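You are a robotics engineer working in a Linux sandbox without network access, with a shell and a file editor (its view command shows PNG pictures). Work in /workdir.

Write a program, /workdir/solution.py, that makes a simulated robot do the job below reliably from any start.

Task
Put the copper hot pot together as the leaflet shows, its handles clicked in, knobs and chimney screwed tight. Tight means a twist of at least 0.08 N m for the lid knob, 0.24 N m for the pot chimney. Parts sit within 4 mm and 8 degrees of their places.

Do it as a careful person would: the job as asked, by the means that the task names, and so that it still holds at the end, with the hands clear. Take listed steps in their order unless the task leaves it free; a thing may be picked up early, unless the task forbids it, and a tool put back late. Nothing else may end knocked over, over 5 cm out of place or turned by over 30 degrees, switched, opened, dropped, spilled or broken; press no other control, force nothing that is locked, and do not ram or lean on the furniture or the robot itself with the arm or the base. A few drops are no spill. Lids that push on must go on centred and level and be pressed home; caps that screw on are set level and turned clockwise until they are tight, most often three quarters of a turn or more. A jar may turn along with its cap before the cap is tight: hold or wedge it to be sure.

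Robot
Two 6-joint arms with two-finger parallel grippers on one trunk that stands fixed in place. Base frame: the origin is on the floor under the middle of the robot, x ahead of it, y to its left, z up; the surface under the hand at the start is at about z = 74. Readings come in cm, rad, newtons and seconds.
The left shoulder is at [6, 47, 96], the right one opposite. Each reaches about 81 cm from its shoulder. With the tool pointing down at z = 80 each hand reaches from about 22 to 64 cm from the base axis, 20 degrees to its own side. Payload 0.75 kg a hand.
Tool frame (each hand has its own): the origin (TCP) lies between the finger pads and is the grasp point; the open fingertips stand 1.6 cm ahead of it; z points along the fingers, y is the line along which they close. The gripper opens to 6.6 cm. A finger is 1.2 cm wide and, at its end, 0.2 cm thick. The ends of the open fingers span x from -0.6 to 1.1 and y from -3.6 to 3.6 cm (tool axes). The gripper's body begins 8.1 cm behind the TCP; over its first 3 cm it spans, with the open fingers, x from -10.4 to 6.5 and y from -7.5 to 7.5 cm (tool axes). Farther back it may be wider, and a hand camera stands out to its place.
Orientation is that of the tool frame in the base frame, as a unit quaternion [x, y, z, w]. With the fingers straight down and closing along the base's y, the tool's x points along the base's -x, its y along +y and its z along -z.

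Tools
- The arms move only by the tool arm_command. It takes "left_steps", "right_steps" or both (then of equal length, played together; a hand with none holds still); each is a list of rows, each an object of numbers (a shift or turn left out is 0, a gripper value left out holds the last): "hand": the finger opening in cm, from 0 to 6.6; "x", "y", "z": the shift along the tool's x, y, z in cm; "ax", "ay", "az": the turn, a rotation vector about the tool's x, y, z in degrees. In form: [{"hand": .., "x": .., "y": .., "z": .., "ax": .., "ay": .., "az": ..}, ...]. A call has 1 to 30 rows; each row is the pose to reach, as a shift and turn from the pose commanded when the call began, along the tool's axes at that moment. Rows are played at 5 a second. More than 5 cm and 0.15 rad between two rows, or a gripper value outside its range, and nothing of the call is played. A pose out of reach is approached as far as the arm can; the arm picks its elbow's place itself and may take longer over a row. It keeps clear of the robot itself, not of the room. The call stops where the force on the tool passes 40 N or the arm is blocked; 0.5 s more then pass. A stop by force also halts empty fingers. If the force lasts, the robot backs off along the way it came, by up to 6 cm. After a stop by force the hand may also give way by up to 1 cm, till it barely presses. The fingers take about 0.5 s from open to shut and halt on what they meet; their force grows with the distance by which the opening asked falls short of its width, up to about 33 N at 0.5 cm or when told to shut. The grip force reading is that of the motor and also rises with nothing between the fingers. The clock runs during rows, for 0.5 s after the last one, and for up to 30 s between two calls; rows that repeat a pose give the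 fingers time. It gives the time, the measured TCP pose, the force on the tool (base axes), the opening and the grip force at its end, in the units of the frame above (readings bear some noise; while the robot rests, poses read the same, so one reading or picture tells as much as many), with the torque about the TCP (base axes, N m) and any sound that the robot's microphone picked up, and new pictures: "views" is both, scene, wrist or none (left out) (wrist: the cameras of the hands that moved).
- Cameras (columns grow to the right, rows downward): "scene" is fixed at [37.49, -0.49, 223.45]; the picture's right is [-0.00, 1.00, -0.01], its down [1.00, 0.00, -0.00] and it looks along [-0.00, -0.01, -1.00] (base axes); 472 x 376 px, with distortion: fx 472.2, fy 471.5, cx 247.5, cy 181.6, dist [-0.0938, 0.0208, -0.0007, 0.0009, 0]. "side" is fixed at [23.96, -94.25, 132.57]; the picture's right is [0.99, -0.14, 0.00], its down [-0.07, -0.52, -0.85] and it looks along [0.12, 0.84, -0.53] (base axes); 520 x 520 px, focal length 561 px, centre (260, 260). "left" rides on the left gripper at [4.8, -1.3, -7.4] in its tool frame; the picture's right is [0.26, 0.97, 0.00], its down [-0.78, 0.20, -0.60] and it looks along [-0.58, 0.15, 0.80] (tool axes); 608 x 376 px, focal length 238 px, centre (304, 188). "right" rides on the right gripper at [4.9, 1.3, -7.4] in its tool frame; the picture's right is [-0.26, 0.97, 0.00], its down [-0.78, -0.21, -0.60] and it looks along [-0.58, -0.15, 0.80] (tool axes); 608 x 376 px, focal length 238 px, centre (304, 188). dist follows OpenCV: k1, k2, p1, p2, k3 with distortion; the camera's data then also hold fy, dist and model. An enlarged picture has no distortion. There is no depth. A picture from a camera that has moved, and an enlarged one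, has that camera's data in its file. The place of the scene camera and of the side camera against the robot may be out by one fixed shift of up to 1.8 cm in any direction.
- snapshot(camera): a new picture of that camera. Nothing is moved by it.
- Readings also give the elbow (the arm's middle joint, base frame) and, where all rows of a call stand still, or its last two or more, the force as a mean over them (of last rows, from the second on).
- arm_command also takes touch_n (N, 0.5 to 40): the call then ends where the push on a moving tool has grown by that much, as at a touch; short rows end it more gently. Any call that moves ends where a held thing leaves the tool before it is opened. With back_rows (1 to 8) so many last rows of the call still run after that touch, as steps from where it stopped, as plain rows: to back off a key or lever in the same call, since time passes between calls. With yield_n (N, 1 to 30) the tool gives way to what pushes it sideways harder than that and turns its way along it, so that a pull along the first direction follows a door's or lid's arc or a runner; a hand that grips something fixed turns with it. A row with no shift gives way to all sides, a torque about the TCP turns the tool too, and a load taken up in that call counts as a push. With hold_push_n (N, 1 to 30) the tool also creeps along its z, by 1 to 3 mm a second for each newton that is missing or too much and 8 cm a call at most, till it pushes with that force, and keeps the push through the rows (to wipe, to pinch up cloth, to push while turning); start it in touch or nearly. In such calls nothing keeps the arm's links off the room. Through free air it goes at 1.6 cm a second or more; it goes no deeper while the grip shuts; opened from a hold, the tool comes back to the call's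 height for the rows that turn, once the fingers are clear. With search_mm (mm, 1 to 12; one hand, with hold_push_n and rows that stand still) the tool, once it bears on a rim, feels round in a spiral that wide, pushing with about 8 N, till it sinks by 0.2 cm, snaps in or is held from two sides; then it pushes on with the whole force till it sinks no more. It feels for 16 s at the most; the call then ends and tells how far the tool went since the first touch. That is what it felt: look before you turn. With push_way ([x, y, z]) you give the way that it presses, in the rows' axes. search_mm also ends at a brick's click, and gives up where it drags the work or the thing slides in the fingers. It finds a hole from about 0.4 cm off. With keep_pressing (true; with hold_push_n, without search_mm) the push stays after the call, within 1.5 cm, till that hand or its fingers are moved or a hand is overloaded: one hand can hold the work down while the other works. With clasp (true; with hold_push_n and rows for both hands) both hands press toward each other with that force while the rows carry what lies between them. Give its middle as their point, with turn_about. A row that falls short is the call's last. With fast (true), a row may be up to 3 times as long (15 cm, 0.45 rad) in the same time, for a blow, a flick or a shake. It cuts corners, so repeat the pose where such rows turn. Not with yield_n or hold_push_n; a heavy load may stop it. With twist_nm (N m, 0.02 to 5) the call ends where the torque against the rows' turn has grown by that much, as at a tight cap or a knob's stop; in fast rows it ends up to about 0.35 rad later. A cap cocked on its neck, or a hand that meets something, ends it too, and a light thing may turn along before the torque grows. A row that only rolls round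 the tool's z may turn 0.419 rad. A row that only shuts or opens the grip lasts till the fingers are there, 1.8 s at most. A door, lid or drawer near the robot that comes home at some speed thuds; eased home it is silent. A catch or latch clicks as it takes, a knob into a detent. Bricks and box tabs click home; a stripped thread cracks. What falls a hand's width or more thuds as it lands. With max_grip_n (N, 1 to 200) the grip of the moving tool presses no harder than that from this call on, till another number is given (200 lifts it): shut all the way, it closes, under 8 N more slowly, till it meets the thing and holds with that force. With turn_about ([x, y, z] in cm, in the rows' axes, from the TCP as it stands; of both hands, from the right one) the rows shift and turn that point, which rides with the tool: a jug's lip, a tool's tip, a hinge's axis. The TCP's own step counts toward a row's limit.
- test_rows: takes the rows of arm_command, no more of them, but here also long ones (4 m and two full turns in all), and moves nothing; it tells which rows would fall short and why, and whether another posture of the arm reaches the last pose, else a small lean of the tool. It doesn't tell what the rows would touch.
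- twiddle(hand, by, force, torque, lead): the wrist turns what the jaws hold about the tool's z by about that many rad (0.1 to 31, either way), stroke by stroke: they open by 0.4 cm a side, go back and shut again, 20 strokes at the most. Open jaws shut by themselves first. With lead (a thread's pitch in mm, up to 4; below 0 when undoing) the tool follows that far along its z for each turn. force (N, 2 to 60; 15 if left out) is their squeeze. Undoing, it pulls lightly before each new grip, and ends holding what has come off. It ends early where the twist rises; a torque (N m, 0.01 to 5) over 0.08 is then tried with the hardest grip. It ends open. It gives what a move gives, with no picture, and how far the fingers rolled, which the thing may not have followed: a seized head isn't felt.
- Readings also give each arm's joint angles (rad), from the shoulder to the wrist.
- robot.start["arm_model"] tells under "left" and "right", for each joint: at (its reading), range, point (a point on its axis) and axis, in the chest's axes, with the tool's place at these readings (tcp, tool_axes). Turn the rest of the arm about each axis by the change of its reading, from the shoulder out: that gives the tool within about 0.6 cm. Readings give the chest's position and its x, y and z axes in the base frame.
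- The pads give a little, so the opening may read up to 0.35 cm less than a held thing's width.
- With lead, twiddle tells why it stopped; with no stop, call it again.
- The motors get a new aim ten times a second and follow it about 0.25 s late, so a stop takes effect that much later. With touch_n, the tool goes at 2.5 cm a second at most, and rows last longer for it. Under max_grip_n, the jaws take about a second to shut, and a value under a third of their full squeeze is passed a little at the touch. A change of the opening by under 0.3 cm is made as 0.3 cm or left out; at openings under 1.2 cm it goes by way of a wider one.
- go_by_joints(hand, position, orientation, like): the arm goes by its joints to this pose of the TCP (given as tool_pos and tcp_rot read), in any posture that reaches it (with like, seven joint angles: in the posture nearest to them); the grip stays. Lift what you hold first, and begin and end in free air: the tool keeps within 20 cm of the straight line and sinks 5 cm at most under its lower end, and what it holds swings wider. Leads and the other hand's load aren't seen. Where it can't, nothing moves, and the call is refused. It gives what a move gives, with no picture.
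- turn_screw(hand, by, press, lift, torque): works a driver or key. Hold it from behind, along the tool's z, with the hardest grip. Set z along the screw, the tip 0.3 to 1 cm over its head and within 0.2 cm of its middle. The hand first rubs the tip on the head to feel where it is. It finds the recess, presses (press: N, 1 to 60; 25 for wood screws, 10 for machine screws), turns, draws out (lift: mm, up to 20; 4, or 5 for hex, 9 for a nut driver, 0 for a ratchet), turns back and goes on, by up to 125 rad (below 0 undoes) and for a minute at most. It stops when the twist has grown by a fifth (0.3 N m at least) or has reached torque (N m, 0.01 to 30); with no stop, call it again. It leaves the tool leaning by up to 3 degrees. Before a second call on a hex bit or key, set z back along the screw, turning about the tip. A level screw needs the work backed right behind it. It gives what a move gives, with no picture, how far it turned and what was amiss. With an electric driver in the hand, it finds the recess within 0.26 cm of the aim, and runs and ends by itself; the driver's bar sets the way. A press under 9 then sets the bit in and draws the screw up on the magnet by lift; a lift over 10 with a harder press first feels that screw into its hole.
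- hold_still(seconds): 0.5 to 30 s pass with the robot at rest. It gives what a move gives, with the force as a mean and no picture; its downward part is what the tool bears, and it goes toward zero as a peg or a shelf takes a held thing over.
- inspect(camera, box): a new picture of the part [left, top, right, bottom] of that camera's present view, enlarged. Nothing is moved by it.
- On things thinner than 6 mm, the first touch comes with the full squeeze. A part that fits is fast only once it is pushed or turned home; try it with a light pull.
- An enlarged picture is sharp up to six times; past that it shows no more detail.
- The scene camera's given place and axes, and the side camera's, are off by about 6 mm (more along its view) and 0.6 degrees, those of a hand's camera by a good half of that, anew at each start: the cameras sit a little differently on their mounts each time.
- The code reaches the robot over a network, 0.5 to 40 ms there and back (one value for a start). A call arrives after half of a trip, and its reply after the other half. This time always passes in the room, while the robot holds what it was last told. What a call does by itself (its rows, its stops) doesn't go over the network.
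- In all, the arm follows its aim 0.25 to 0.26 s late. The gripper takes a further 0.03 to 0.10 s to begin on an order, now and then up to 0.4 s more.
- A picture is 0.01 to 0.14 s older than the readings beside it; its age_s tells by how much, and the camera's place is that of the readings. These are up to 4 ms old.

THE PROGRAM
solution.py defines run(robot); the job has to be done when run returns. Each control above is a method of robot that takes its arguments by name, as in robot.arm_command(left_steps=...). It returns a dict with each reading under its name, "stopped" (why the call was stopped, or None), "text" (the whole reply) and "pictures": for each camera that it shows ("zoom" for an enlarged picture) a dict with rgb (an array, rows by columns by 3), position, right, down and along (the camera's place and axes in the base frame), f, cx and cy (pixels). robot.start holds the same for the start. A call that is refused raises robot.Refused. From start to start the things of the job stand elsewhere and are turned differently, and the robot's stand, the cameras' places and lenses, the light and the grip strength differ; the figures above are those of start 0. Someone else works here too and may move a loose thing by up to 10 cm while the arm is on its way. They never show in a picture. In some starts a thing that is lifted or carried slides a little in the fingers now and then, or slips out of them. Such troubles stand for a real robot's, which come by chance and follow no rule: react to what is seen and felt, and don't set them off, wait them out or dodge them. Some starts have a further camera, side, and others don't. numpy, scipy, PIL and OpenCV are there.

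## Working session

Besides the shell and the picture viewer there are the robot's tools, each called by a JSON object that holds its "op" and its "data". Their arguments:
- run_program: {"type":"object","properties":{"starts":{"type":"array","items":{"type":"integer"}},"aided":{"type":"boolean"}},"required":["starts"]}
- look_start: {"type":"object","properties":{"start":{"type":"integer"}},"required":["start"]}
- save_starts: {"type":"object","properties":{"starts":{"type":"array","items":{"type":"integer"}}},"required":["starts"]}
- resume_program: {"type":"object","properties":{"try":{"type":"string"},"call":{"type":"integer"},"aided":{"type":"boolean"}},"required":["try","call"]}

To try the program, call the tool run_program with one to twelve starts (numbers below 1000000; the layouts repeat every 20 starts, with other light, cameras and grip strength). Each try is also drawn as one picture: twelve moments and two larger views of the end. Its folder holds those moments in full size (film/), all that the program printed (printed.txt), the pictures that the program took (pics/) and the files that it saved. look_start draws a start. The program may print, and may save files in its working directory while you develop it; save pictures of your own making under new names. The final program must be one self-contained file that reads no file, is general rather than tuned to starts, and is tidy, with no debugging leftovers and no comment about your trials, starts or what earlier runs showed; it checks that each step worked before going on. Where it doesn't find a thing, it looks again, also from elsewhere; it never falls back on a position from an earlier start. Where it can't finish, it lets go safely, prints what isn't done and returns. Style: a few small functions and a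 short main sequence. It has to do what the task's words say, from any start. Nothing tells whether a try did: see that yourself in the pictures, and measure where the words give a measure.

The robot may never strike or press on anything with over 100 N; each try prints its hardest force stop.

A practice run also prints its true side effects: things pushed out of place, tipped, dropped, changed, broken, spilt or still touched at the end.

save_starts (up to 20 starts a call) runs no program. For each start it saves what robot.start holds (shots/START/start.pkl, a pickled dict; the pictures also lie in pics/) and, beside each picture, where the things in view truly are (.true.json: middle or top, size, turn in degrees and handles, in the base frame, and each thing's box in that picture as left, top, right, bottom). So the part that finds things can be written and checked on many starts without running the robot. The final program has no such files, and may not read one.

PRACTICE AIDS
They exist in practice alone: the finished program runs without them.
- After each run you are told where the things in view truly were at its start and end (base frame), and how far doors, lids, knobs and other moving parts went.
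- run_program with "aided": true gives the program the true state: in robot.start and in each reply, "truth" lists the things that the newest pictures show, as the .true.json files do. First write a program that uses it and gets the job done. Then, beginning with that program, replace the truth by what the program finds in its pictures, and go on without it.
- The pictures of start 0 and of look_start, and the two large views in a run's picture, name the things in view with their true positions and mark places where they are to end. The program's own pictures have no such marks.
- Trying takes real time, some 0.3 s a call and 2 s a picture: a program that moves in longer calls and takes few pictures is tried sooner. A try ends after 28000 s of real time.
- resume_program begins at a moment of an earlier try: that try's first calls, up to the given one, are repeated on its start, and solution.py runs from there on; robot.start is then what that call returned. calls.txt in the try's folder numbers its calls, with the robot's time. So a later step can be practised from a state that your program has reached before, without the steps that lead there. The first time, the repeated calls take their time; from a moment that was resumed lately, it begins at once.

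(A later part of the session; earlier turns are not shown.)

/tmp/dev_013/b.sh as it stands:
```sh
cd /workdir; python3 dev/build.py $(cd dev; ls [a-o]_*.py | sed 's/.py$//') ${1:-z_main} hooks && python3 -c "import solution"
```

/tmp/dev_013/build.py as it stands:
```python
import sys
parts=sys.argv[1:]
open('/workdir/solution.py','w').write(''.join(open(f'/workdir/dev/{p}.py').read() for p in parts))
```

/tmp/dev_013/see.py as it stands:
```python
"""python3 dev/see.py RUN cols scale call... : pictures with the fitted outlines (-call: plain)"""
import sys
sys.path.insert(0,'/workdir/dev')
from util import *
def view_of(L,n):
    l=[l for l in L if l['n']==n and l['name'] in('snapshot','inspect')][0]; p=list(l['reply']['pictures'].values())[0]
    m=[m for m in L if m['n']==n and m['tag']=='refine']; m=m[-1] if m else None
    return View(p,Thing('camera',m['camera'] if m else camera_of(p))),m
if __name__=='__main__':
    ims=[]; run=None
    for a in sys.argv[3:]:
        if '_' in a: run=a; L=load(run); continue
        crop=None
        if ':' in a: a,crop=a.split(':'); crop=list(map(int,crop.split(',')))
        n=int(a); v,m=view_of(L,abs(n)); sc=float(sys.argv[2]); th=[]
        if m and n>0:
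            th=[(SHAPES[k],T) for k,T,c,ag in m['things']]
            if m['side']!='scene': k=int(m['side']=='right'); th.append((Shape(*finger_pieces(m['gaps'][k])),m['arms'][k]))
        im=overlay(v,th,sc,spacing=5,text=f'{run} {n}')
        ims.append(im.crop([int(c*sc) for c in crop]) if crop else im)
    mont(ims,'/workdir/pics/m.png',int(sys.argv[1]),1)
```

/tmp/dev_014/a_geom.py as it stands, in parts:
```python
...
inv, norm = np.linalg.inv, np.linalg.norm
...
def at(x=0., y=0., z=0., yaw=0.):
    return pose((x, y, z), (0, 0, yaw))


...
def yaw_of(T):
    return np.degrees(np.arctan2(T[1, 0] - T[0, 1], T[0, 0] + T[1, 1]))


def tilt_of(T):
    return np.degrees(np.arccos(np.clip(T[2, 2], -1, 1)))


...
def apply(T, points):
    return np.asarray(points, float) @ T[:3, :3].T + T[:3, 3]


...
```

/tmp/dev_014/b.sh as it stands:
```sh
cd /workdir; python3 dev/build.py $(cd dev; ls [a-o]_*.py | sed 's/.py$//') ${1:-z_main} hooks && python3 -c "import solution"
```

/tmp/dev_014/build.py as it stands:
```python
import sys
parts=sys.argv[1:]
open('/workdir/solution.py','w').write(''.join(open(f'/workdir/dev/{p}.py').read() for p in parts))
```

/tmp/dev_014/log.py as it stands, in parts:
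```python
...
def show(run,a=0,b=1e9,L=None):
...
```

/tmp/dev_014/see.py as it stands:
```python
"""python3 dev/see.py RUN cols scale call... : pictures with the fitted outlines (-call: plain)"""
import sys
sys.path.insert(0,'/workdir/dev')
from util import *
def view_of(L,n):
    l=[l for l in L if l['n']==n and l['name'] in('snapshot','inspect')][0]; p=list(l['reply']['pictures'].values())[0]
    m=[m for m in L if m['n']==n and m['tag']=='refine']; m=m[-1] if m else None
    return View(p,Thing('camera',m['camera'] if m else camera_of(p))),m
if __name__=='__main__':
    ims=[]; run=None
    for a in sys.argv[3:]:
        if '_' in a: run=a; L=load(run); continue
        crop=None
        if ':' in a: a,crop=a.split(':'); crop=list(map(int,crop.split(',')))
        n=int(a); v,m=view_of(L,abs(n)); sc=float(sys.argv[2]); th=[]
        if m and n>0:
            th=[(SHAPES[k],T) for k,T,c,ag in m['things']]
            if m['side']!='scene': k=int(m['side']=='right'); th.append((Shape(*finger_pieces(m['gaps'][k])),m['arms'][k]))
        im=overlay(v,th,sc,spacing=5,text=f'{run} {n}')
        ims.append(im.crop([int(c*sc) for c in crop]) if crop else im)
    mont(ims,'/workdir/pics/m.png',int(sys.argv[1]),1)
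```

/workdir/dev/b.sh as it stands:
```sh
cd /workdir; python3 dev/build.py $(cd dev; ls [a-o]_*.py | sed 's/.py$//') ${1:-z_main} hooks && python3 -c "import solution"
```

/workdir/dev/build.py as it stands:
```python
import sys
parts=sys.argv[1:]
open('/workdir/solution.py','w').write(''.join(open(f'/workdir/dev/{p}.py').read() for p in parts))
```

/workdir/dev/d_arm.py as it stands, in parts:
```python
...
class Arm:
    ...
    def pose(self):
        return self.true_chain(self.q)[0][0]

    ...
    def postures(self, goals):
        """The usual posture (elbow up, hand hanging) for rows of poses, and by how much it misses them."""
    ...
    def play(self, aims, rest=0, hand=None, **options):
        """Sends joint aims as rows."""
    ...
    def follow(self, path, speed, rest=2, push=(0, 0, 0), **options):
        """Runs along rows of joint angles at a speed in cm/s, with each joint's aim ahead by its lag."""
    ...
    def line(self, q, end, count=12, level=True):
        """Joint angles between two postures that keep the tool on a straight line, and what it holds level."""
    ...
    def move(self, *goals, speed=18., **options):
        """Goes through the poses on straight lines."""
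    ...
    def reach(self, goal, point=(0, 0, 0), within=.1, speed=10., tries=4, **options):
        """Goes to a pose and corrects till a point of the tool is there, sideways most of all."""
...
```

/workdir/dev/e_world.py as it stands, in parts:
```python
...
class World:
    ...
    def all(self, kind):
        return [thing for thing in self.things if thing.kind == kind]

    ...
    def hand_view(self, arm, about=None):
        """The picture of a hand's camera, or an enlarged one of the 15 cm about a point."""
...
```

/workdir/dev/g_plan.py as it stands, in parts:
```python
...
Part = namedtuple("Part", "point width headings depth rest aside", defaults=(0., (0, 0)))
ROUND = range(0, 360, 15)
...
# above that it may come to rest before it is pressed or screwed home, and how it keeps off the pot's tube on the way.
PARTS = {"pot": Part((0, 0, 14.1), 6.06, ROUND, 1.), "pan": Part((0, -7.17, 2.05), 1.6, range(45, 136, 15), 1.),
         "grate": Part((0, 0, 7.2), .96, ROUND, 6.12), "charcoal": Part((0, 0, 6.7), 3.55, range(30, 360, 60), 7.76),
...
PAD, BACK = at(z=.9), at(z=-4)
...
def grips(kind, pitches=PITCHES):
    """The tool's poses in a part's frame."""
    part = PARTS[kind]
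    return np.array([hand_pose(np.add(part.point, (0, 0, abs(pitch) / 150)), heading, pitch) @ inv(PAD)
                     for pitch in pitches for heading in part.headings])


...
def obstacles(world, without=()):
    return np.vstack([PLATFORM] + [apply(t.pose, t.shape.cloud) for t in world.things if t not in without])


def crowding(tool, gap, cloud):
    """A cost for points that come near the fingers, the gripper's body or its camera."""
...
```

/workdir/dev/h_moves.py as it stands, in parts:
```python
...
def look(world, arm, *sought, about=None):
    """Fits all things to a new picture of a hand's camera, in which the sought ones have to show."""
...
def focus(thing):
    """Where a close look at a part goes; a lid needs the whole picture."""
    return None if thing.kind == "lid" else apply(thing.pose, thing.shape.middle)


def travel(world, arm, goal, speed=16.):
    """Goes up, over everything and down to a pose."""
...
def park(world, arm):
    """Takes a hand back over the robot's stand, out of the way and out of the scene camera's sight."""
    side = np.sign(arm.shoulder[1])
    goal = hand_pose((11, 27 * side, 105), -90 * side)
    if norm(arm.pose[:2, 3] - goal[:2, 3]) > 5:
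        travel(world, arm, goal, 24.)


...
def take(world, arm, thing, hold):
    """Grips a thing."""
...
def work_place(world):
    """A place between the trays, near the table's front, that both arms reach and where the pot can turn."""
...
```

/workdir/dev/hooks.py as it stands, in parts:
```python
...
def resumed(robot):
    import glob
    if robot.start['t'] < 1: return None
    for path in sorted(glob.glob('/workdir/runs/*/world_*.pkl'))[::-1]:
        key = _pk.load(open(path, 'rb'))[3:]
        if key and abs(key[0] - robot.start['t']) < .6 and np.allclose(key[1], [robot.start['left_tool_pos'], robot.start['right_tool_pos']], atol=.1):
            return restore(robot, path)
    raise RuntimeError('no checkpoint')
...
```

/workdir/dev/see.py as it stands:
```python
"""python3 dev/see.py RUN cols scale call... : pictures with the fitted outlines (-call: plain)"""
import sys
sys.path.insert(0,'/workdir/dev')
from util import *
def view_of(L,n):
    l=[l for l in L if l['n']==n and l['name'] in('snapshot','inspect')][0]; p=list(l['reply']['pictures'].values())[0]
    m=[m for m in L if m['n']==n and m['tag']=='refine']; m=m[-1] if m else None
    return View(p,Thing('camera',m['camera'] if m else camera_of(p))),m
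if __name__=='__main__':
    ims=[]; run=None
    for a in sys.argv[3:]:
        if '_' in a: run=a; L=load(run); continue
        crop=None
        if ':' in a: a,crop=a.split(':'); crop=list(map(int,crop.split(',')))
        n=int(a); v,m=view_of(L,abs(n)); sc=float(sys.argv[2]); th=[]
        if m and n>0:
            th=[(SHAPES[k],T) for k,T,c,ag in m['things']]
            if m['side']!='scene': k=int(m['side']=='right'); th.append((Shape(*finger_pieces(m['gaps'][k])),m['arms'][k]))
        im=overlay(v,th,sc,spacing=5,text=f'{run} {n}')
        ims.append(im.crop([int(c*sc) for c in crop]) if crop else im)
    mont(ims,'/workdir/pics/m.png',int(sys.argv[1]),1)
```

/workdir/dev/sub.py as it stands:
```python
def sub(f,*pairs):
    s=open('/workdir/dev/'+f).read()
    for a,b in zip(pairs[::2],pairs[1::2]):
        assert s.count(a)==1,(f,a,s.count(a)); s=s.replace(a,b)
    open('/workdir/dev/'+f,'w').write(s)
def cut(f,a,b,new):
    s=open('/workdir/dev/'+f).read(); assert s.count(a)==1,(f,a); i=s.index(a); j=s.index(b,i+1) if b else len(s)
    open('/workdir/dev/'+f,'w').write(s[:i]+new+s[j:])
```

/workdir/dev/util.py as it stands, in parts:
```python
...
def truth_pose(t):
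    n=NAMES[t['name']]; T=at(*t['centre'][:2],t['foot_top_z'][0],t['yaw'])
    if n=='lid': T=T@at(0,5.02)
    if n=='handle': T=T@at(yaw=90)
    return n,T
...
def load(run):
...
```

View /workdir/runs/017_start4/film.png

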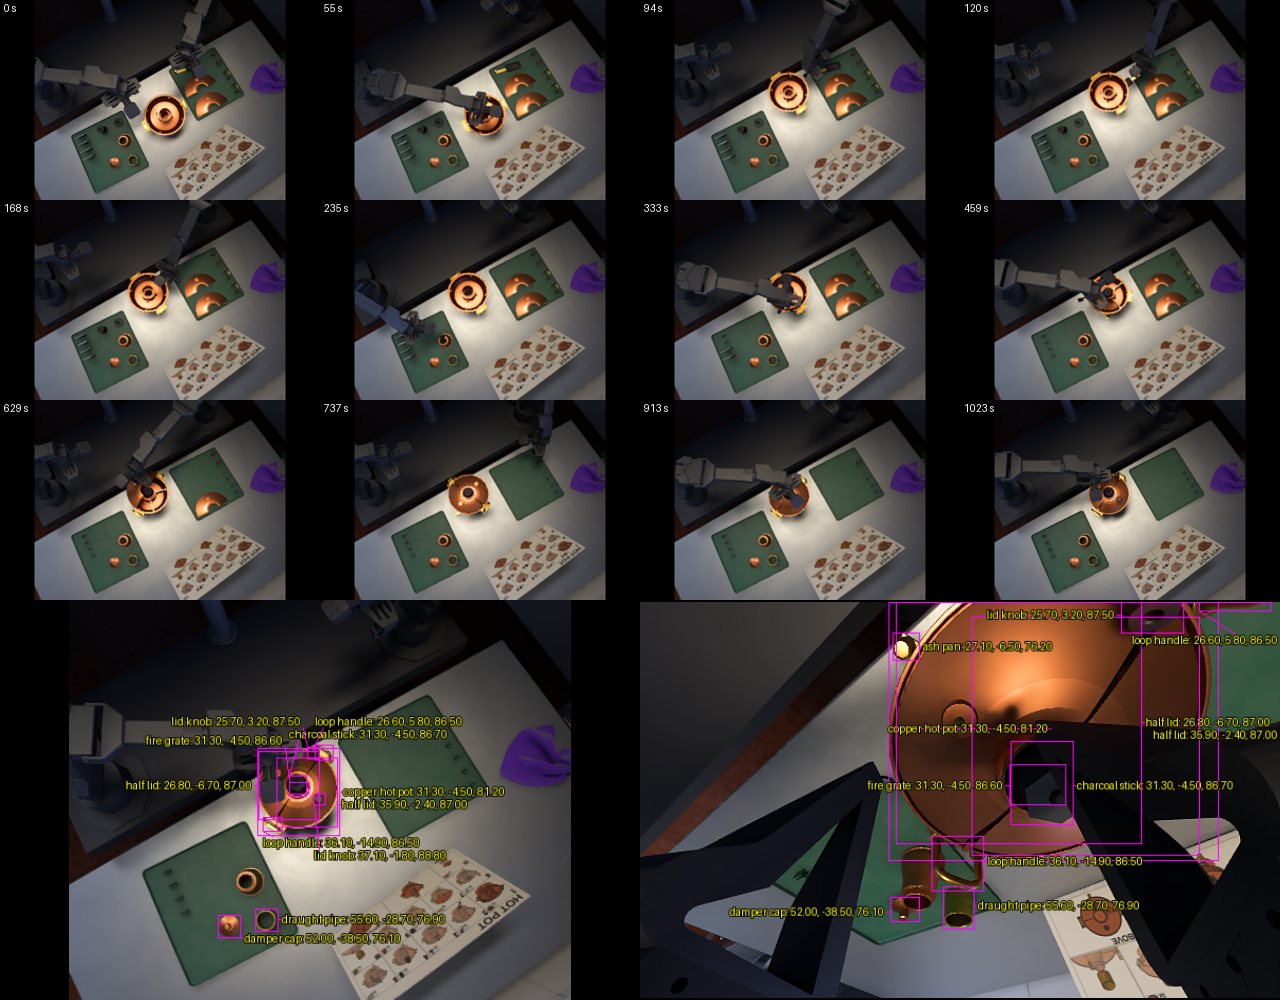

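```bash
cd /workdir; python3 dev/log.py 017_start4 565 583 | sed -E 's/\| (char|grat|lid) [^|]*//g' | cut -c1-300; python3 dev/see.py 2 1 017_start4 557 559 564 578 580 582 2>&1 | tail -3
```

```text
565 checkpoint t827 r F 1 -0 1 Tz 0.00 gap 6.60/0  [checkpoint label 12] [plan knob cost 4168.53] 
566 park/travel t828 l F -2 4 -6 Tz 0.05 gap 6.60/0  z 93.38 miss -0.4 0.7 -6.5 
567 travel/swing_to t829 l F 4 -5 -4 Tz -0.02 gap 6.60/0  
568 park/travel t834 l F 4 -9 4 Tz -0.01 gap 6.60/0  z 105.09 miss -0.2 0.0 0.9 
569 take/travel t837 r F -9 -14 -4 Tz -0.05 gap 6.60/0  z 94.70 miss -0.6 1.4 0.9 
570 take/travel t838 r F 1 3 5 Tz 0.02 gap 6.60/0  z 93.11 miss 1.1 -0.3 0.9 571 PIC <pot 0.68> 0.7mm 0.1d | pot 0.80 d1.2 e(4 1 0) tilt 0.2/0 yaw -1 
572 take/reach t841 r F 1 -0 4 Tz 0.02 gap 6.60/0  z 91.33 miss 0.9 -0.3 -0.8 573 PIC <pot 0.56> 0.4mm 0.2d | pot 0.71 d0.7 e(4 1 0) tilt 0.2/0 yaw -1 
574 take/reach t843 r F 8 14 -1 Tz 0.01 gap 6.60/0  z 91.27 miss -0.6 0.1 -1.5 
575 take/reach t844 r F 1 2 4 Tz -0.03 gap 6.60/0  z 88.97 miss -0.2 -1.5 -0.5 
576 take/reach t846 r F -9 -14 -0 Tz 0.00 gap 6.60/0  z 88.91 miss 0.5 -0.5 -1.0 
577 take/grip t848 r F -11 -16 -0 Tz 0.02 gap 6.18/33  
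578 move_pot/slide_pot t851 r F 10 16 0 Tz 1.00 gap 6.03/33  z 88.91 miss -1.8 1.6 0.3 579 PIC [yaw by 21.00 scores -0.04 0.05 0.48] 0.0mm 0.0d | pot* 0.65 d2.6 e(4 3 0) tilt 0.7/0 yaw 1 
580 move_pot/slide_pot t856 r F -16 -14 4 Tz 0.28 gap 4.40/32  z 89.01 miss -16.0 5.5 0.7 581 PIC [yaw by -17.00 scores 0.09 -0.04 0.08] 0.0mm 0.0d | pot* 0.40 d16.3 e(1 -3 1) tilt 3.5/0 yaw -58 
582 slide_pot/let_go t858 r F 2 7 3 Tz -0.01 gap 4.40/32  
583 let_go/grip t860 r F 3 7 1 Tz -0.01 gap 6.60/0  
    l=[l for l in L if l['n']==n and l['name'] in('snapshot','inspect')][0]; p=list(l['reply']['pictures'].values())[0]
      ~~~~~~~~~~~~~~~~~~~~~~~~~~~~~~~~~~~~~~~~~~~~~~~~~~~~~~~~~~~~~~~~~~^^^
IndexError: list index out of range
```

```bash
cd /workdir; python3 dev/see.py 2 1 017_start4 557 559 564 573 579 581 2>&1 | tail -3
```

```text
(no output)
```

View /workdir/pics/m.png

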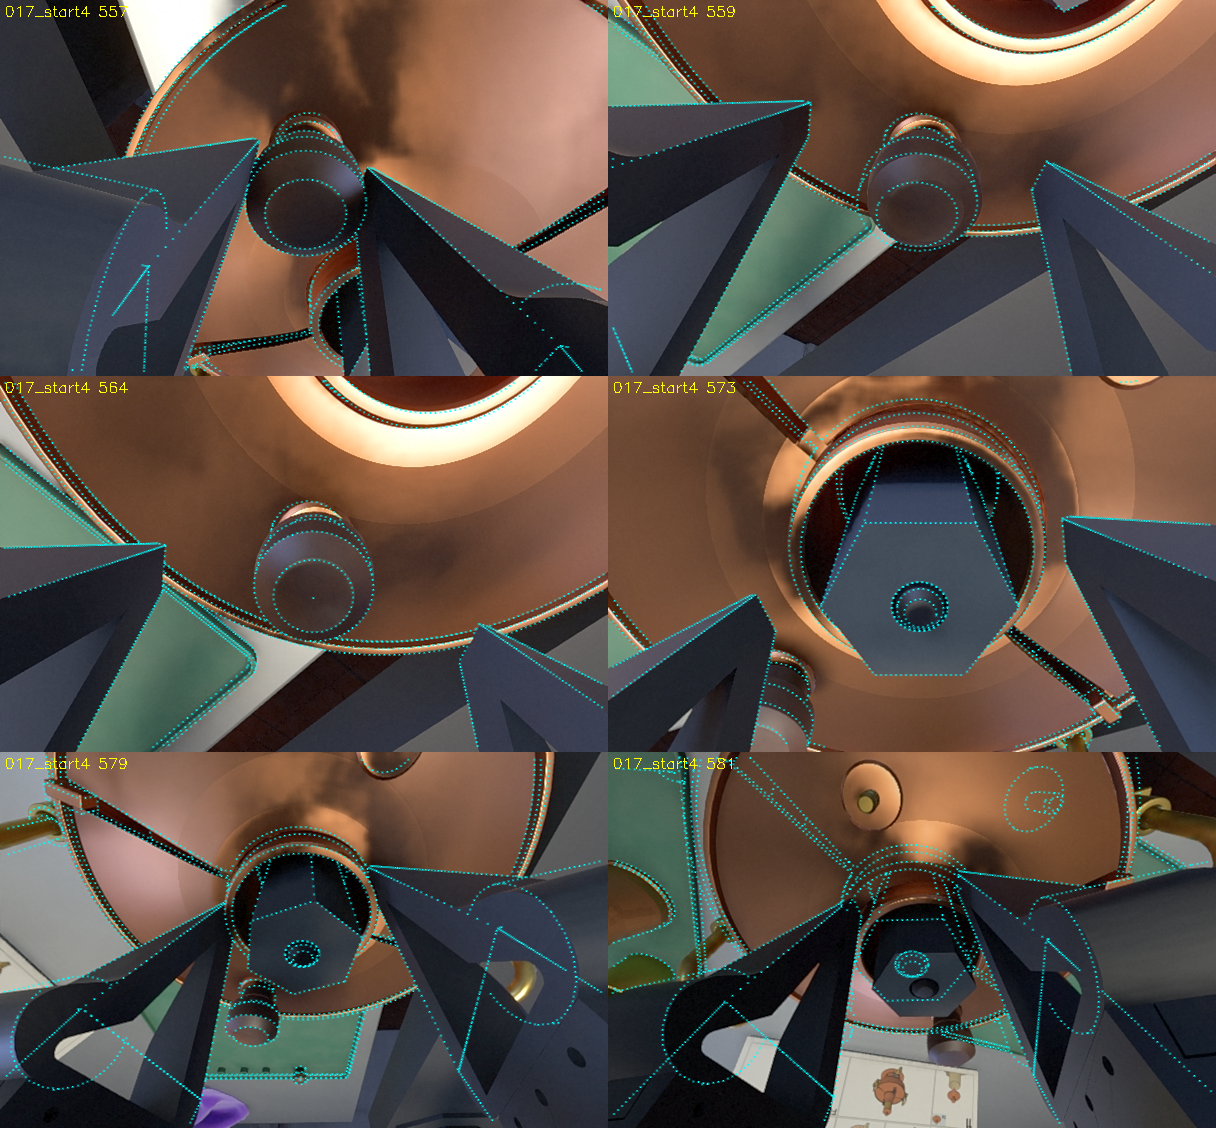

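```bash
cd /workdir
head -3 runs/017_start4/calls.txt; sed -n '508,512p' runs/017_start4/calls.txt | cut -c1-200; python3 - <<'E'
import sys; sys.path.insert(0,'dev')
from util import *
import __main__
L=load('017_start4')
for l in L:
    if l['name']!='mark' and 548<=l['n']<=566 and l['reply'].get('truth'):
        print(l['n'],[(t['name'][:8],t['centre'],t['foot_top_z'],t['yaw'],t['tilt']) for t in l['reply']['truth'] if ('knob' in t['name'] or 'lid' in t['name']) and t['centre'][1]<10 and t['centre'][1]>-3])
for n in range(20):
    w=pickle.load(open(f'/tmp/world{n}.pkl','rb')); W=work_place(w)
    print(n,W[:2],[round(norm(W[:2]-a.shoulder[:2]),1) for a in w.arms],[t.pose[:2,3].round(0) for t in w.all('tray')],end=' ; ' if n%2==0 else '\n')
for run in ['016_start1','016_start12','016_start19','016_start4','014_start1','014_start12','014_start19','012_start0','012_start10','012_start16']:
    L=load(run); print(run,[(round(l['reply'][l['args'].get('left_steps') and 'left_torque' or 'right_torque'][2],2),int(l['reply'][l['args'].get('left_steps') and 'left_finger_force' or 'right_finger_force']),round([m['by'] for m in L if m['tag']=='yaw' and m['n']==l['n']+1][0])) for l in L if l['name']=='arm_command' and 'slide_pot' in l.get('who',[]) and 'let_go' not in l['who'] and [m for m in L if m['tag']=='yaw' and m['n']==l['n']+1]])
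E
```

```text
1 1.6 s go_by_joints
2 3.1 s go_by_joints
3 3.1 s snapshot
508 683.1 s arm_command
509 683.1 s snapshot
510 684.7 s hold_still
511 686.1 s arm_command
512 688.9 s arm_command
548 [('half lid', [29.4, -0.1, 87.0], [85.5, 88.6], -158.0, 0), ('lid knob', [28.9, 1.4, 90.3], [89.0, 91.7], -84.0, 0)]
549 [('half lid', [29.4, -0.1, 87.0], [85.5, 88.6], -158.0, 0), ('lid knob', [28.9, 1.3, 90.3], [89.0, 91.7], -84.0, 0)]
550 [('half lid', [29.4, -0.1, 87.0], [85.5, 88.6], -158.0, 0), ('lid knob', [28.9, 1.3, 90.3], [89.0, 91.7], -84.0, 0)]
551 [('half lid', [29.4, -0.1, 87.0], [85.5, 88.6], -158.0, 0), ('lid knob', [28.9, 1.3, 90.4], [89.1, 91.7], -84.0, 1)]
552 [('half lid', [29.4, -0.1, 87.0], [85.5, 88.6], -158.0, 0), ('lid knob', [28.9, 1.3, 90.4], [89.1, 91.7], -84.0, 1)]
553 [('half lid', [29.4, -0.1, 87.0], [85.5, 88.6], -158.0, 0), ('lid knob', [28.9, 1.4, 90.4], [89.1, 91.8], -84.0, 1)]
554 [('half lid', [29.4, -0.1, 87.0], [85.5, 88.6], -158.0, 0), ('lid knob', [28.8, 1.4, 90.4], [89.1, 91.8], -84.0, 1)]
555 [('half lid', [29.4, -0.1, 87.0], [85.5, 88.6], -158.0, 0), ('lid knob', [28.8, 1.4, 90.4], [89.1, 91.8], -84.0, 1)]
556 [('half lid', [29.3, 0.1, 87.0], [85.5, 88.6], -158.0, 0), ('lid knob', [28.9, 1.4, 89.3], [87.9, 90.6], -85.0, 1)]
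557 [('half lid', [29.3, 0.1, 87.0], [85.5, 88.6], -158.0, 0), ('lid knob', [28.9, 1.4, 89.2], [87.9, 90.6], -85.0, 1)]
558 [('half lid', [29.2, -0.1, 87.0], [85.5, 88.6], -157.0, 0), ('lid knob', [28.6, 1.2, 88.8], [87.5, 90.1], 180.0, 0)]
559 [('half lid', [29.2, -0.1, 87.0], [85.5, 88.6], -157.0, 0), ('lid knob', [28.6, 1.2, 88.8], [87.5, 90.1], 180.0, 0)]
560 [('half lid', [29.2, -0.1, 87.0], [85.5, 88.6], -157.0, 0), ('lid knob', [28.6, 1.2, 88.8], [87.5, 90.1], 180.0, 0)]
561 [('half lid', [29.2, -0.1, 87.0], [85.5, 88.6], -157.0, 0), ('lid knob', [28.6, 1.2, 88.8], [87.5, 90.1], 180.0, 0)]
562 [('half lid', [29.2, -0.1, 87.0], [85.5, 88.6], -157.0, 0), ('lid knob', [28.6, 1.2, 88.8], [87.5, 90.1], 180.0, 0)]
563 [('half lid', [29.2, -0.1, 87.0], [85.5, 88.6], -157.0, 0), ('lid knob', [28.6, 1.2, 88.8], [87.5, 90.1], 180.0, 0)]
564 [('half lid', [29.2, -0.1, 87.0], [85.5, 88.6], -157.0, 0), ('lid knob', [28.6, 1.2, 88.8], [87.5, 90.1], 180.0, 0)]
565 [('half lid', [29.2, -0.1, 87.0], [85.5, 88.6], -157.0, 0), ('lid knob', [28.6, 1.2, 88.8], [87.5, 90.1], 180.0, 0)]
566 [('half lid', [29.2, -0.1, 87.0], [85.5, 88.6], -157.0, 0), ('lid knob', [28.6, 1.2, 88.8], [87.5, 90.1], 180.0, 0)]
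0 [31.5  -8.75] [np.float64(61.3), np.float64(45.9)] [array([ 46., -43.]), array([41., 21.])] ; 1 [34.02 -5.75] [np.float64(59.7), np.float64(49.9)] [array([45., 24.]), array([ 48., -41.])]
2 [ 31.5 -13. ] [np.float64(65.2), np.float64(42.5)] [array([ 46., -44.]), array([40., 17.])] ; 3 [34.16 -4.25] [np.float64(58.5), np.float64(51.2)] [array([ 47., -37.]), array([45., 28.])]
4 [31.5 -4.5] [np.float64(57.5), np.float64(49.6)] [array([ 44., -39.]), array([38., 27.])] ; 5 [31.5  -1.75] [np.float64(55.0), np.float64(51.9)] [array([42., 32.]), array([ 44., -31.])]
6 [31.5 -4.5] [np.float64(57.5), np.float64(49.6)] [array([ 46., -35.]), array([43., 27.])] ; 7 [34.51 -1.25] [np.float64(56.0), np.float64(53.9)] [array([ 49., -32.]), array([45., 31.])]
8 [34.86 -2.  ] [np.float64(56.9), np.float64(53.4)] [array([46., 32.]), array([ 47., -32.])] ; 9 [31.5  0.5] [np.float64(53.0), np.float64(53.9)] [array([41., 31.]), array([ 42., -31.])]
10 [35.54 -4.75] [np.float64(59.6), np.float64(51.5)] [array([46., 31.]), array([ 50., -35.])] ; 11 [34.8  -9.75] [np.float64(63.6), np.float64(47.1)] [array([45., 21.]), array([ 49., -43.])]
12 [31.5 -1.5] [np.float64(54.8), np.float64(52.2)] [array([ 43., -34.]), array([41., 29.])] ; 13 [31.5  0.5] [np.float64(53.0), np.float64(53.9)] [array([ 41., -30.]), array([40., 33.])]
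14 [34.2   0.25] [np.float64(54.6), np.float64(55.0)] [array([ 51., -29.]), array([45., 33.])] ; 15 [34.49 -0.5 ] [np.float64(55.4), np.float64(54.5)] [array([ 51., -30.]), array([45., 33.])]
16 [39.8  -3.25] [np.float64(60.6), np.float64(55.3)] [array([ 51., -33.]), array([49., 29.])] ; 17 [33.53 -4.75] [np.float64(58.6), np.float64(50.4)] [array([ 46., -36.]), array([43., 29.])]
18 [34.1   0.75] [np.float64(54.1), np.float64(55.4)] [array([ 48., -33.]), array([44., 32.])] ; 19 [34.99  0.25] [np.float64(55.0), np.float64(55.4)] [array([ 45., -30.]), array([44., 34.])]
016_start1 [(0.06, 32, 1), (0.27, 32, -9)]
016_start12 [(0.13, 21, 1), (0.13, 20, 1), (0.13, 21, 1)]
016_start19 [(0.06, 29, 1), (0.02, 29, -1), (0.01, 29, 0), (0.66, 29, 18), (0.85, 28, 4), (0.43, 29, 0), (0.82, 28, 16), (0.7, 28, 7), (0.75, 29, 6), (0.82, 28, 2)]
016_start4 [(-0.12, 33, -1), (0.16, 33, 3), (0.12, 32, -1), (0.09, 32, -1), (-0.91, 33, -1), (-0.97, 33, -1), (-0.95, 32, -1), (-0.74, 33, -1)]
014_start1 [(0.09, 33, 1)]
014_start12 [(0.01, 21, 2), (0.05, 21, 0), (0.02, 20, 1), (0.04, 21, -1), (0.16, 21, 2), (0.12, 20, -1)]
014_start19 [(-0.07, 29, -13), (-0.19, 28, -9)]
012_start0 []
012_start10 []
012_start16 []
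```

```bash
cd /workdir; cat > dev/z_p1.py <<'E'


def tr(robot, name, near=None):
    ts = [t for t in robot.last.get('truth') or [] if name in t['name']]
    if not ts: return None
    t = min(ts, key=lambda t: norm(np.array(t['centre'][:2]) - near[:2]))
    return (*t['centre'][:2], t['foot_top_z'][0], t['yaw'], t['tilt'])


def run(robot):
    world = resumed(robot)
    arm, pot = world.left, world.pot
    knob = [k for k in world.all('knob') if k.placed][0]
    sign = np.sign(arm.axes[5] @ arm.home[:3, 2])
    print('sign', sign)
    holds_ = grips('knob', [0])
    q = arm.postures(knob.pose @ holds_)[0]
    hold = holds_[np.argmin(abs(q[:, 5] * sign + 2.2))]
    near = lambda: knob.pose @ hold @ at(z=-2.4)
    travel(world, arm, knob.pose @ hold @ BACK)
    look(world, arm, knob)
    arm.reach(near(), within=.15, tries=2, hand=4.)
    look(world, arm, knob, about=focus(knob))
    arm.reach(knob.pose @ hold, speed=4., within=.1, tries=3)
    e6 = np.eye(6)[5] * sign
    done = False
    for stroke in range(4):
        arm.grip(0, rest=8, max_grip_n=8.)
        print('stroke', stroke, 'gap', arm.gap, robot.last['left_finger_force'])
        for k in range(8):
            a0 = arm.aim
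            r = arm.play(a0 + np.outer(np.arange(1, 4) * .175, e6), 2)
            print(' %.2f lag %.0f Tz %.2f' % (arm.q[5], 1000 * (arm.aim[5] - arm.q[5]) * sign, arm.torque[2]), tr(robot, 'knob', knob.pose[:3, 3]), tr(robot, 'half', knob.pose[:3, 3])[3:], [x for x in r['text'].splitlines() if 'heard' in x])
            if abs(arm.torque[2]) > .12:
                done += 1
            if done > 2:
                break
        arm.grip(3.8, rest=3)
        if done > 2: break
        arm.play(arm.aim - np.outer(np.arange(1, 13) * .35, e6), 2)
    arm.move(arm.pose @ BACK, speed=6.)
    arm.grip(6.6, max_grip_n=200.)
    look(world, arm, knob, about=focus(knob))
    park(world, arm)
    arm = world.right
    holds_ = grips('pot', [0])
    for grip, lifts in ((21., (5, 5, 9, 9, 0, 0)),):
        q = arm.postures(pot.pose @ holds_)[0]
        cloud = obstacles(world, [pot])
        hold = holds_[np.argmin([abs(a) + 3 * crowding(pot.pose @ h, 6.6, cloud) for a, h in zip(q[:, 5], holds_)])]
        arm.grip(6.6, max_grip_n=grip)
        take(world, arm, pot, hold)
        print('grip', arm.gap, robot.last['right_finger_force'], tr(robot, 'copper', pot.pose[:3, 3]))
        T0 = arm.pose
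        for k, lift_ in enumerate(lifts):
            end = at(z=.15 * (lift_ > 0)) @ at(*T0[:3, 3], 60 * (1 - k % 2)) @ inv(at(*T0[:3, 3])) @ T0
            if k == 0:
                arm.move(at(z=.15) @ T0, speed=2., push=(0, 0, lift_))
            y0 = yaw_of(arm.pose @ inv(T0))
            path = arm.line(arm.q, arm.postures(end[None])[0][0], 24)
            arm.follow(path, 5., push=(0, 0, lift_))
            print('lift', lift_, 'turned %.0f' % (yaw_of(arm.pose @ inv(T0)) - y0), 'dz %.2f' % (arm.pose[2, 3] - T0[2, 3]), arm.force, 'Tz', arm.torque[2], 'gap', arm.gap, tr(robot, 'copper', pot.pose[:3, 3]), 'tcp', arm.pose[:2, 3])
            world.hand_view(arm)
E
bash dev/b.sh z_p1
```

```text
(no output)
```

{"op": "resume_program", "data": {"try": "017_start4", "call": 565, "aided": true}}

```text
start 4: the program ran to its end; ended at 954 s after 71 calls; force stops 0; side effects: hotpot base is still touched; picture: runs/018_start4/film.png
truly, at the start (base frame, cm): copper hot pot middle [44.5, -3.0, 81.2], turned -90.0 degrees; ash pan middle [27.1, 22.7, 76.0], turned -13.0 degrees; fire grate middle [34.3, -26.3, 78.5], turned -94.0 degrees; charcoal stick middle [33.7, -35.3, 78.1], turned -94.0 degrees; broth divider middle [30.9, -47.2, 76.9], turned -94.0 degrees; broth divider middle [34.8, -47.5, 76.9], turned -94.0 degrees; broth divider middle [38.8, -47.8, 76.9], turned -94.0 degrees; broth divider middle [42.8, -48.0, 76.9], turned -94.0 degrees; half lid middle [37.1, 23.5, 75.9], turned -92.0 degrees; half lid middle [49.9, 23.0, 75.9], turned -92.0 degrees; draught pipe middle [55.6, -28.7, 76.9], turned -94.0 degrees; damper cap middle [52.0, -38.5, 76.1], turned -94.0 degrees; loop handle middle [42.4, 40.3, 77.3], turned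 -92.0 degrees; loop handle middle [51.4, 40.0, 77.3], turned -92.0 degrees; lid knob middle [27.4, 41.0, 75.7], turned -92.0 degrees; lid knob middle [33.4, 40.7, 75.7], turned -92.0 degrees
truly, at the end (base frame, cm): copper hot pot middle [30.8, -4.2, 81.2], turned 35.0 degrees; ash pan middle [33.4, -8.0, 76.2], turned 35.0 degrees; fire grate middle [30.8, -4.2, 86.6], turned 110.0 degrees; charcoal stick middle [30.8, -4.3, 86.7], turned 110.0 degrees; broth divider middle [24.3, -3.1, 82.5], turned 170.0 degrees; broth divider middle [37.4, -5.3, 82.5], turned -10.0 degrees; broth divider middle [29.6, -10.6, 82.5], turned -100.0 degrees; half lid middle [33.7, -8.4, 87.0], turned 35.0 degrees; half lid middle [27.9, 0.0, 87.0], turned -145.0 degrees; draught pipe middle [55.6, -28.7, 76.9], turned -94.0 degrees; damper cap middle [52.0, -38.5, 76.1], turned -94.0 degrees; loop handle middle [40.1, 2.4, 86.5], turned -145.0 degrees; loop handle middle [21.4, -10.8, 86.5], turned 35.0 degrees; lid knob middle [27.1, 1.1, 88.5], turned -39.0 degrees; lid knob middle [33.4, 40.7, 75.7], turned -92.0 degrees; pot chimney middle [44.7, -28.0, 78.1], turned -94.0 degrees
89 lag 5 Tz 0.05 (28.8, 1.4, 87.4, -60.0, 1) (-159.0, 1) []
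stroke 1 gap 2.71 7.6
 1.79 lag 7 Tz -0.01 (28.7, 1.4, 87.4, -87.0, 0) (-158.0, 0) []
 1.26 lag 7 Tz 0.06 (28.7, 1.4, 87.4, -117.0, 1) (-158.0, 1) []
 0.74 lag 5 Tz -0.06 (28.7, 1.4, 87.4, -147.0, 1) (-158.0, 1) []
 0.21 lag 5 Tz 0.00 (28.7, 1.4, 87.4, -177.0, 1) (-158.0, 1) []
 -0.32 lag 3 Tz 0.02 (28.7, 1.4, 87.4, 154.0, 1) (-158.0, 1) []
 -0.83 lag 8 Tz 0.06 (28.7, 1.4, 87.4, 124.0, 1) (-158.0, 1) []
 -1.36 lag 7 Tz 0.06 (28.7, 1.4, 87.4, 94.0, 1) (-158.0, 1) []
 -1.89 lag 5 Tz 0.07 (28.7, 1.4, 87.4, 64.0, 1) (-158.0, 1) []
stroke 2 gap 2.75 8.8
 1.79 lag 6 Tz 0.03 (28.7, 1.4, 87.4, 35.0, 1) (-157.0, 1) []
 1.26 lag 5 Tz 0.07 (28.7, 1.4, 87.4, 5.0, 1) (-157.0, 1) []
 0.74 lag 4 Tz 0.04 (28.7, 1.4, 87.4, -25.0, 1) (-157.0, 1) []
 0.21 lag 5 Tz 0.03 (28.7, 1.4, 87.4, -55.0, 1) (-158.0, 1) []
 -0.32 lag 2 Tz 0.05 (28.7, 1.5, 87.4, -86.0, 2) (-158.0, 2) []
 -0.84 lag 8 Tz 0.02 (28.7, 1.4, 87.4, -115.0, 1) (-158.0, 1) []
 -1.36 lag 12 Tz 0.07 (28.7, 1.4, 87.4, -145.0, 1) (-158.0, 1) []
 -1.89 lag 4 Tz 0.02 (28.7, 1.4, 87.3, -175.0, 1) (-158.0, 1) []
stroke 3 gap 2.68 6.8
 1.79 lag 11 Tz 0.05 (28.7, 1.4, 87.3, 158.0, 0) (-157.0, 0) []
 1.26 lag 5 Tz 0.05 (28.7, 1.4, 87.3, 128.0, 1) (-157.0, 1) []
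 0.74 lag 7 Tz 0.04 (28.7, 1.4, 87.3, 98.0, 1) (-157.0, 1) []
 0.21 lag 3 Tz 0.06 (28.7, 1.5, 87.3, 68.0, 2) (-158.0, 2) []
 -0.32 lag 2 Tz 0.01 (28.7, 1.4, 87.3, 38.0, 2) (-158.0, 1) []
 -0.84 lag 7 Tz 0.05 (28.7, 1.4, 87.3, 9.0, 1) (-158.0, 1) []
 -1.36 lag 10 Tz 0.07 (28.7, 1.4, 87.3, -21.0, 1) (-158.0, 1) []
 -1.89 lag 3 Tz 0.03 (28.7, 1.4, 87.3, -51.0, 1) (-158.0, 1) []
grip 6.18 20.1 (31.2, -4.7, 74.0, 23.0, 0)
lift 5 turned 59 dz 0.33 [ 0.9 -2.1 -4. ] Tz -0.12 gap 5.5 (30.6, -4.3, 74.0, 34.0, 0) tcp [32.44 -4.62]
on.py", line 1478, in run
    arm.follow(path, 5., push=(0, 0, lift_))
    ~~~~~~~~~~^^^^^^^^^^^^^^^^^^^^^^^^^^^^^^
  File "solution.py", line 1552, in _logged_follow
    return _follow(arm, path, speed, *a, **k)
  File "solution.py", line 508, in follow
    return self.play(np.array([np.interp(times, rows, a) for a in aims.T]).T, rest, **options)
           ~~~~~~~~~^^^^^^^^^^^^^^^^^^^^^^^^^^^^^^^^^^^^^^^^^^^^^^^^^^^^^^^^^^^^^^^^^^^^^^^^^^
  File "solution.py", line 497, in play
    raise Mishap(f"the {self.side} arm stopped: {reply['stopped']}")
<run_path>.Mishap: the right arm stopped: stopped in row 5 (right hand): the held thing left the tool; the commanded pose is now the measured one
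```

```bash
cd /workdir; head -12 runs/018_start4/printed.txt; python3 dev/log.py 018_start4 612 640 | sed -E 's/\| (char|grat|lid) [^|]*//g' | cut -c1-200; python3 - <<'E'
import sys; sys.path.insert(0,'dev')
from util import *
L=load('018_start4'); print([l['n'] for l in L if l['name'] in('snapshot','inspect')])
E
```

```text
sign -1.0
stroke 0 gap 2.71 5.8
 1.78 lag 3 Tz 0.04 (28.6, 1.3, 87.5, 151.0, 0) (-156.0, 0) []
 1.26 lag 2 Tz 0.04 (28.6, 1.3, 87.5, 121.0, 1) (-156.0, 1) []
 0.73 lag 3 Tz 0.06 (28.5, 1.3, 87.5, 91.0, 1) (-156.0, 1) []
 0.21 lag 3 Tz 0.04 (28.5, 1.4, 87.5, 61.0, 2) (-156.0, 2) []
 -0.31 lag 4 Tz 0.03 (28.6, 1.4, 87.5, 30.0, 2) (-156.0, 2) []
 -0.83 lag 9 Tz 0.01 (28.8, 1.5, 87.5, 0.0, 2) (-158.0, 2) []
 -1.36 lag 8 Tz -0.02 (28.8, 1.4, 87.5, -30.0, 1) (-158.0, 1) []
 -1.89 lag 5 Tz 0.05 (28.8, 1.4, 87.4, -60.0, 1) (-159.0, 1) []
stroke 1 gap 2.71 7.6
 1.79 lag 7 Tz -0.01 (28.7, 1.4, 87.4, -87.0, 0) (-158.0, 0) []

612  t914 l F -1 -0 1 Tz 0.06 gap 2.68/6  
613  t915 l F -0 -2 1 Tz 0.01 gap 2.71/7  
614  t916 l F -0 0 1 Tz 0.05 gap 2.71/7  
615  t918 l F 4 -5 2 Tz 0.07 gap 2.71/7  
616  t920 l F 2 -4 2 Tz 0.03 gap 2.71/7  
617 grip t921 l F 4 -5 2 Tz 0.00 gap 3.81/0  
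618  t924 l F 0 1 -0 Tz -0.03 gap 3.81/0  
619  t926 l F -1 1 -7 Tz -0.01 gap 3.81/0  z 93.40 miss -0.1 -0.7 0.7 
620 grip t928 l F -1 2 -6 Tz -0.01 gap 6.60/0  621 PIC <kno 0.63> 0.5mm 0.1d | pot 0.86 d0.4 e(4 1 0) tilt 0.3/0 yaw -1 | knob 0.32 d0.4 e(2 -0 1) tilt 0.8/0 
622 park/travel t929 l F -1 2 -8 Tz 0.00 gap 6.60/0  z 94.62 miss -0.3 -0.5 -0.3 
623 park/travel t934 l F 3 -9 4 Tz 0.05 gap 6.60/0  z 105.10 miss 0.2 -1.6 1.0 
624 grip t935 r F -1 -1 0 Tz 0.02 gap 6.60/0  
625 take/travel t938 r F -9 -14 -2 Tz -0.06 gap 6.60/0  z 94.42 miss -1.6 0.8 -2.0 
626 take/travel t940 r F 1 3 6 Tz -0.02 gap 6.60/0  z 92.89 miss 0.3 -0.6 -1.3 627 PIC <pot 0.64> 0.4mm 0.2d | pot 0.73 d0.4 e(4 1 0) tilt 0.2/0 yaw -1 
628 take/reach t942 r F 1 2 5 Tz 0.02 gap 6.60/0  z 91.25 miss -0.7 -0.2 -1.7 629 PIC <pot 0.65> 0.1mm 0.1d | pot 0.78 d0.3 e(4 1 0) tilt 0.2/0 yaw -1 
630 take/reach t944 r F 0 2 -6 Tz -0.05 gap 6.60/0  z 91.24 miss -0.2 -0.5 -1.8 
631 take/reach t946 r F 2 3 4 Tz 0.02 gap 6.60/0  z 88.94 miss 0.1 -1.0 -0.8 
632 take/grip t948 r F 1 2 9 Tz 0.01 gap 6.18/20  
633  t949 r F 3 6 -13 Tz -0.02 gap 6.18/20  z 88.94 miss -0.4 0.2 -1.4 
634  t952 r F 1 -2 -4 Tz -0.12 gap 5.50/18  z 89.26 miss 8.1 0.9 1.8 635 PIC 
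636  t954 r F 3 -2 1 Tz 0.03 gap 2.05/4 STOP stopped in row 5 (right hand): the held thing left the tool; the commanded   z 89.54 miss 20.0 -14.2 4.6 
[571, 573, 621, 627, 629, 635]
```

```bash
cd /workdir; python3 - <<'E'
import sys; sys.path.insert(0,'dev')
from util import *
rows=[]
for run in sorted(os.listdir('runs')):
    if run<'012' or not os.path.exists(f'runs/{run}/log.pkl'): continue
    L=pickle.load(open(f'runs/{run}/log.pkl','rb')); T=None
    for i,l in enumerate(L):
        if l['tag']=='follow': T=l['got']
        if l['name']=='arm_command' and 'grip' in l.get('who',[]) and 'take' in l['who']:
            side='left' if 'left_steps' in l['args'] else 'right'; g=l['reply'][side+'_finger_gap']
            tt=[t for t in l['reply'].get('truth') or [] if 'copper' in t['name']]
            if g>5.5 and tt:
                P=truth_pose(tt[0])[1]; y=(inv(P)@T)[:3,1]; o=apply(inv(P)@T,(0,0,.9))
                rows.append((np.degrees(np.arctan2(y[1],y[0]))%180,g,int(l['reply'][side+'_finger_force']),180-tilt_of(T),run,l['n']))
for r in sorted(rows): print('%.0f (%.0f) gap %.2f F %d pitch %.0f %s %d'%(r[0],r[0]%30,*r[1:]))
E
```

```text
17 (17) gap 5.98 F 27 pitch 16 012_start16 62
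30 (0) gap 6.17 F 28 pitch 16 016_start19 322
31 (1) gap 6.18 F 32 pitch 0 017_start4 595
45 (15) gap 5.97 F 20 pitch 16 013_start12 24
45 (15) gap 5.99 F 25 pitch 8 012_start10 43
45 (15) gap 5.99 F 25 pitch 31 012_start10 24
45 (15) gap 5.96 F 32 pitch 16 016_start4 28
45 (15) gap 5.96 F 33 pitch 16 014_start4 27
45 (15) gap 5.98 F 33 pitch 16 013_start4 24
45 (15) gap 5.98 F 33 pitch 16 014_start1 26
45 (15) gap 5.97 F 32 pitch 8 012_start0 24
45 (15) gap 5.98 F 32 pitch 16 013_start1 25
45 (15) gap 5.98 F 33 pitch 16 016_start1 26
45 (15) gap 5.98 F 32 pitch 0 016_start4 309
59 (29) gap 6.18 F 32 pitch 0 017_start4 577
60 (30) gap 6.18 F 21 pitch 16 016_start12 27
60 (30) gap 6.18 F 21 pitch 15 014_start12 25
60 (0) gap 6.17 F 28 pitch 16 016_start19 26
60 (0) gap 6.19 F 27 pitch 38 012_start16 24
75 (15) gap 5.98 F 33 pitch 0 017_start4 520
75 (15) gap 5.98 F 28 pitch 24 013_start19 24
86 (26) gap 6.16 F 33 pitch 0 017_start4 630
90 (0) gap 6.17 F 28 pitch 16 016_start19 45
106 (16) gap 5.98 F 28 pitch 8 013_start19 41
120 (0) gap 6.17 F 28 pitch 31 014_start19 26
121 (1) gap 6.19 F 27 pitch 8 012_start16 44
135 (15) gap 5.97 F 21 pitch 0 013_start12 215
151 (1) gap 6.17 F 32 pitch 0 012_start0 42
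165 (15) gap 5.98 F 32 pitch 0 017_start4 406
173 (23) gap 6.09 F 32 pitch 0 017_start4 611
179 (29) gap 6.18 F 20 pitch 0 018_start4 632
```

```bash
cd /workdir
python3 - <<'E'
import sys; sys.path.insert(0,'/workdir/dev')
from sub import *
sub('g_plan.py','Part((0, 0, 14.1), 6.06, ROUND, 1.)','Part((0, 0, 14.1), 6.06, range(15, 360, 30), 1.)')
cut('z_p1.py','    done = False','    arm.move(arm.pose @ BACK','''    show = lambda r: print(' %.2f lag %.0f Tz %.2f gap %.2f/%.1f' % (arm.q[5], 1000 * (arm.aim[5] - arm.q[5]) * sign, arm.torque[2], arm.gap, r['left_finger_force']), tr(robot, 'knob', knob.pose[:3, 3]), tr(robot, 'half', knob.pose[:3, 3])[3:], tr(robot, 'copper', knob.pose[:3, 3])[3], [x for x in r['text'].splitlines() if 'heard' in x])
    def roll(to, step=.35, rest=2):
        d = to - arm.aim[5] * sign
        return arm.play(arm.aim + np.outer(np.linspace(0, d, int(abs(d) / step) + 2)[1:], e6), rest)
    for stroke in range(12):
        roll(-2.8)
        arm.grip(0, rest=6, max_grip_n=8.)
        for to in (0, 2.8):
            show(roll(to))
            if arm.torque[2] > .1: break
        if arm.torque[2] > .1: break
        arm.grip(3.8, rest=3)
    for force in (8, 12, 17, 24, 200):
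        arm.grip(3.8, rest=3)
        roll(-1)
        arm.grip(0, rest=6, max_grip_n=float(force))
        print('force', force)
        for to in (-.97, -.94, -.9, -.8, -.5):
            show(roll(to, .06))
    arm.grip(3.8, rest=3)
''')
sub('z_p1.py','(5, 5, 9, 9, 0, 0)','(0, 0, 5, 5, 9, 9)',"            if k == 0:\n                arm.move(at(z=.15) @ T0, speed=2., push=(0, 0, lift_))\n","")
E
bash dev/b.sh z_p1
```

```text
(no output)
```

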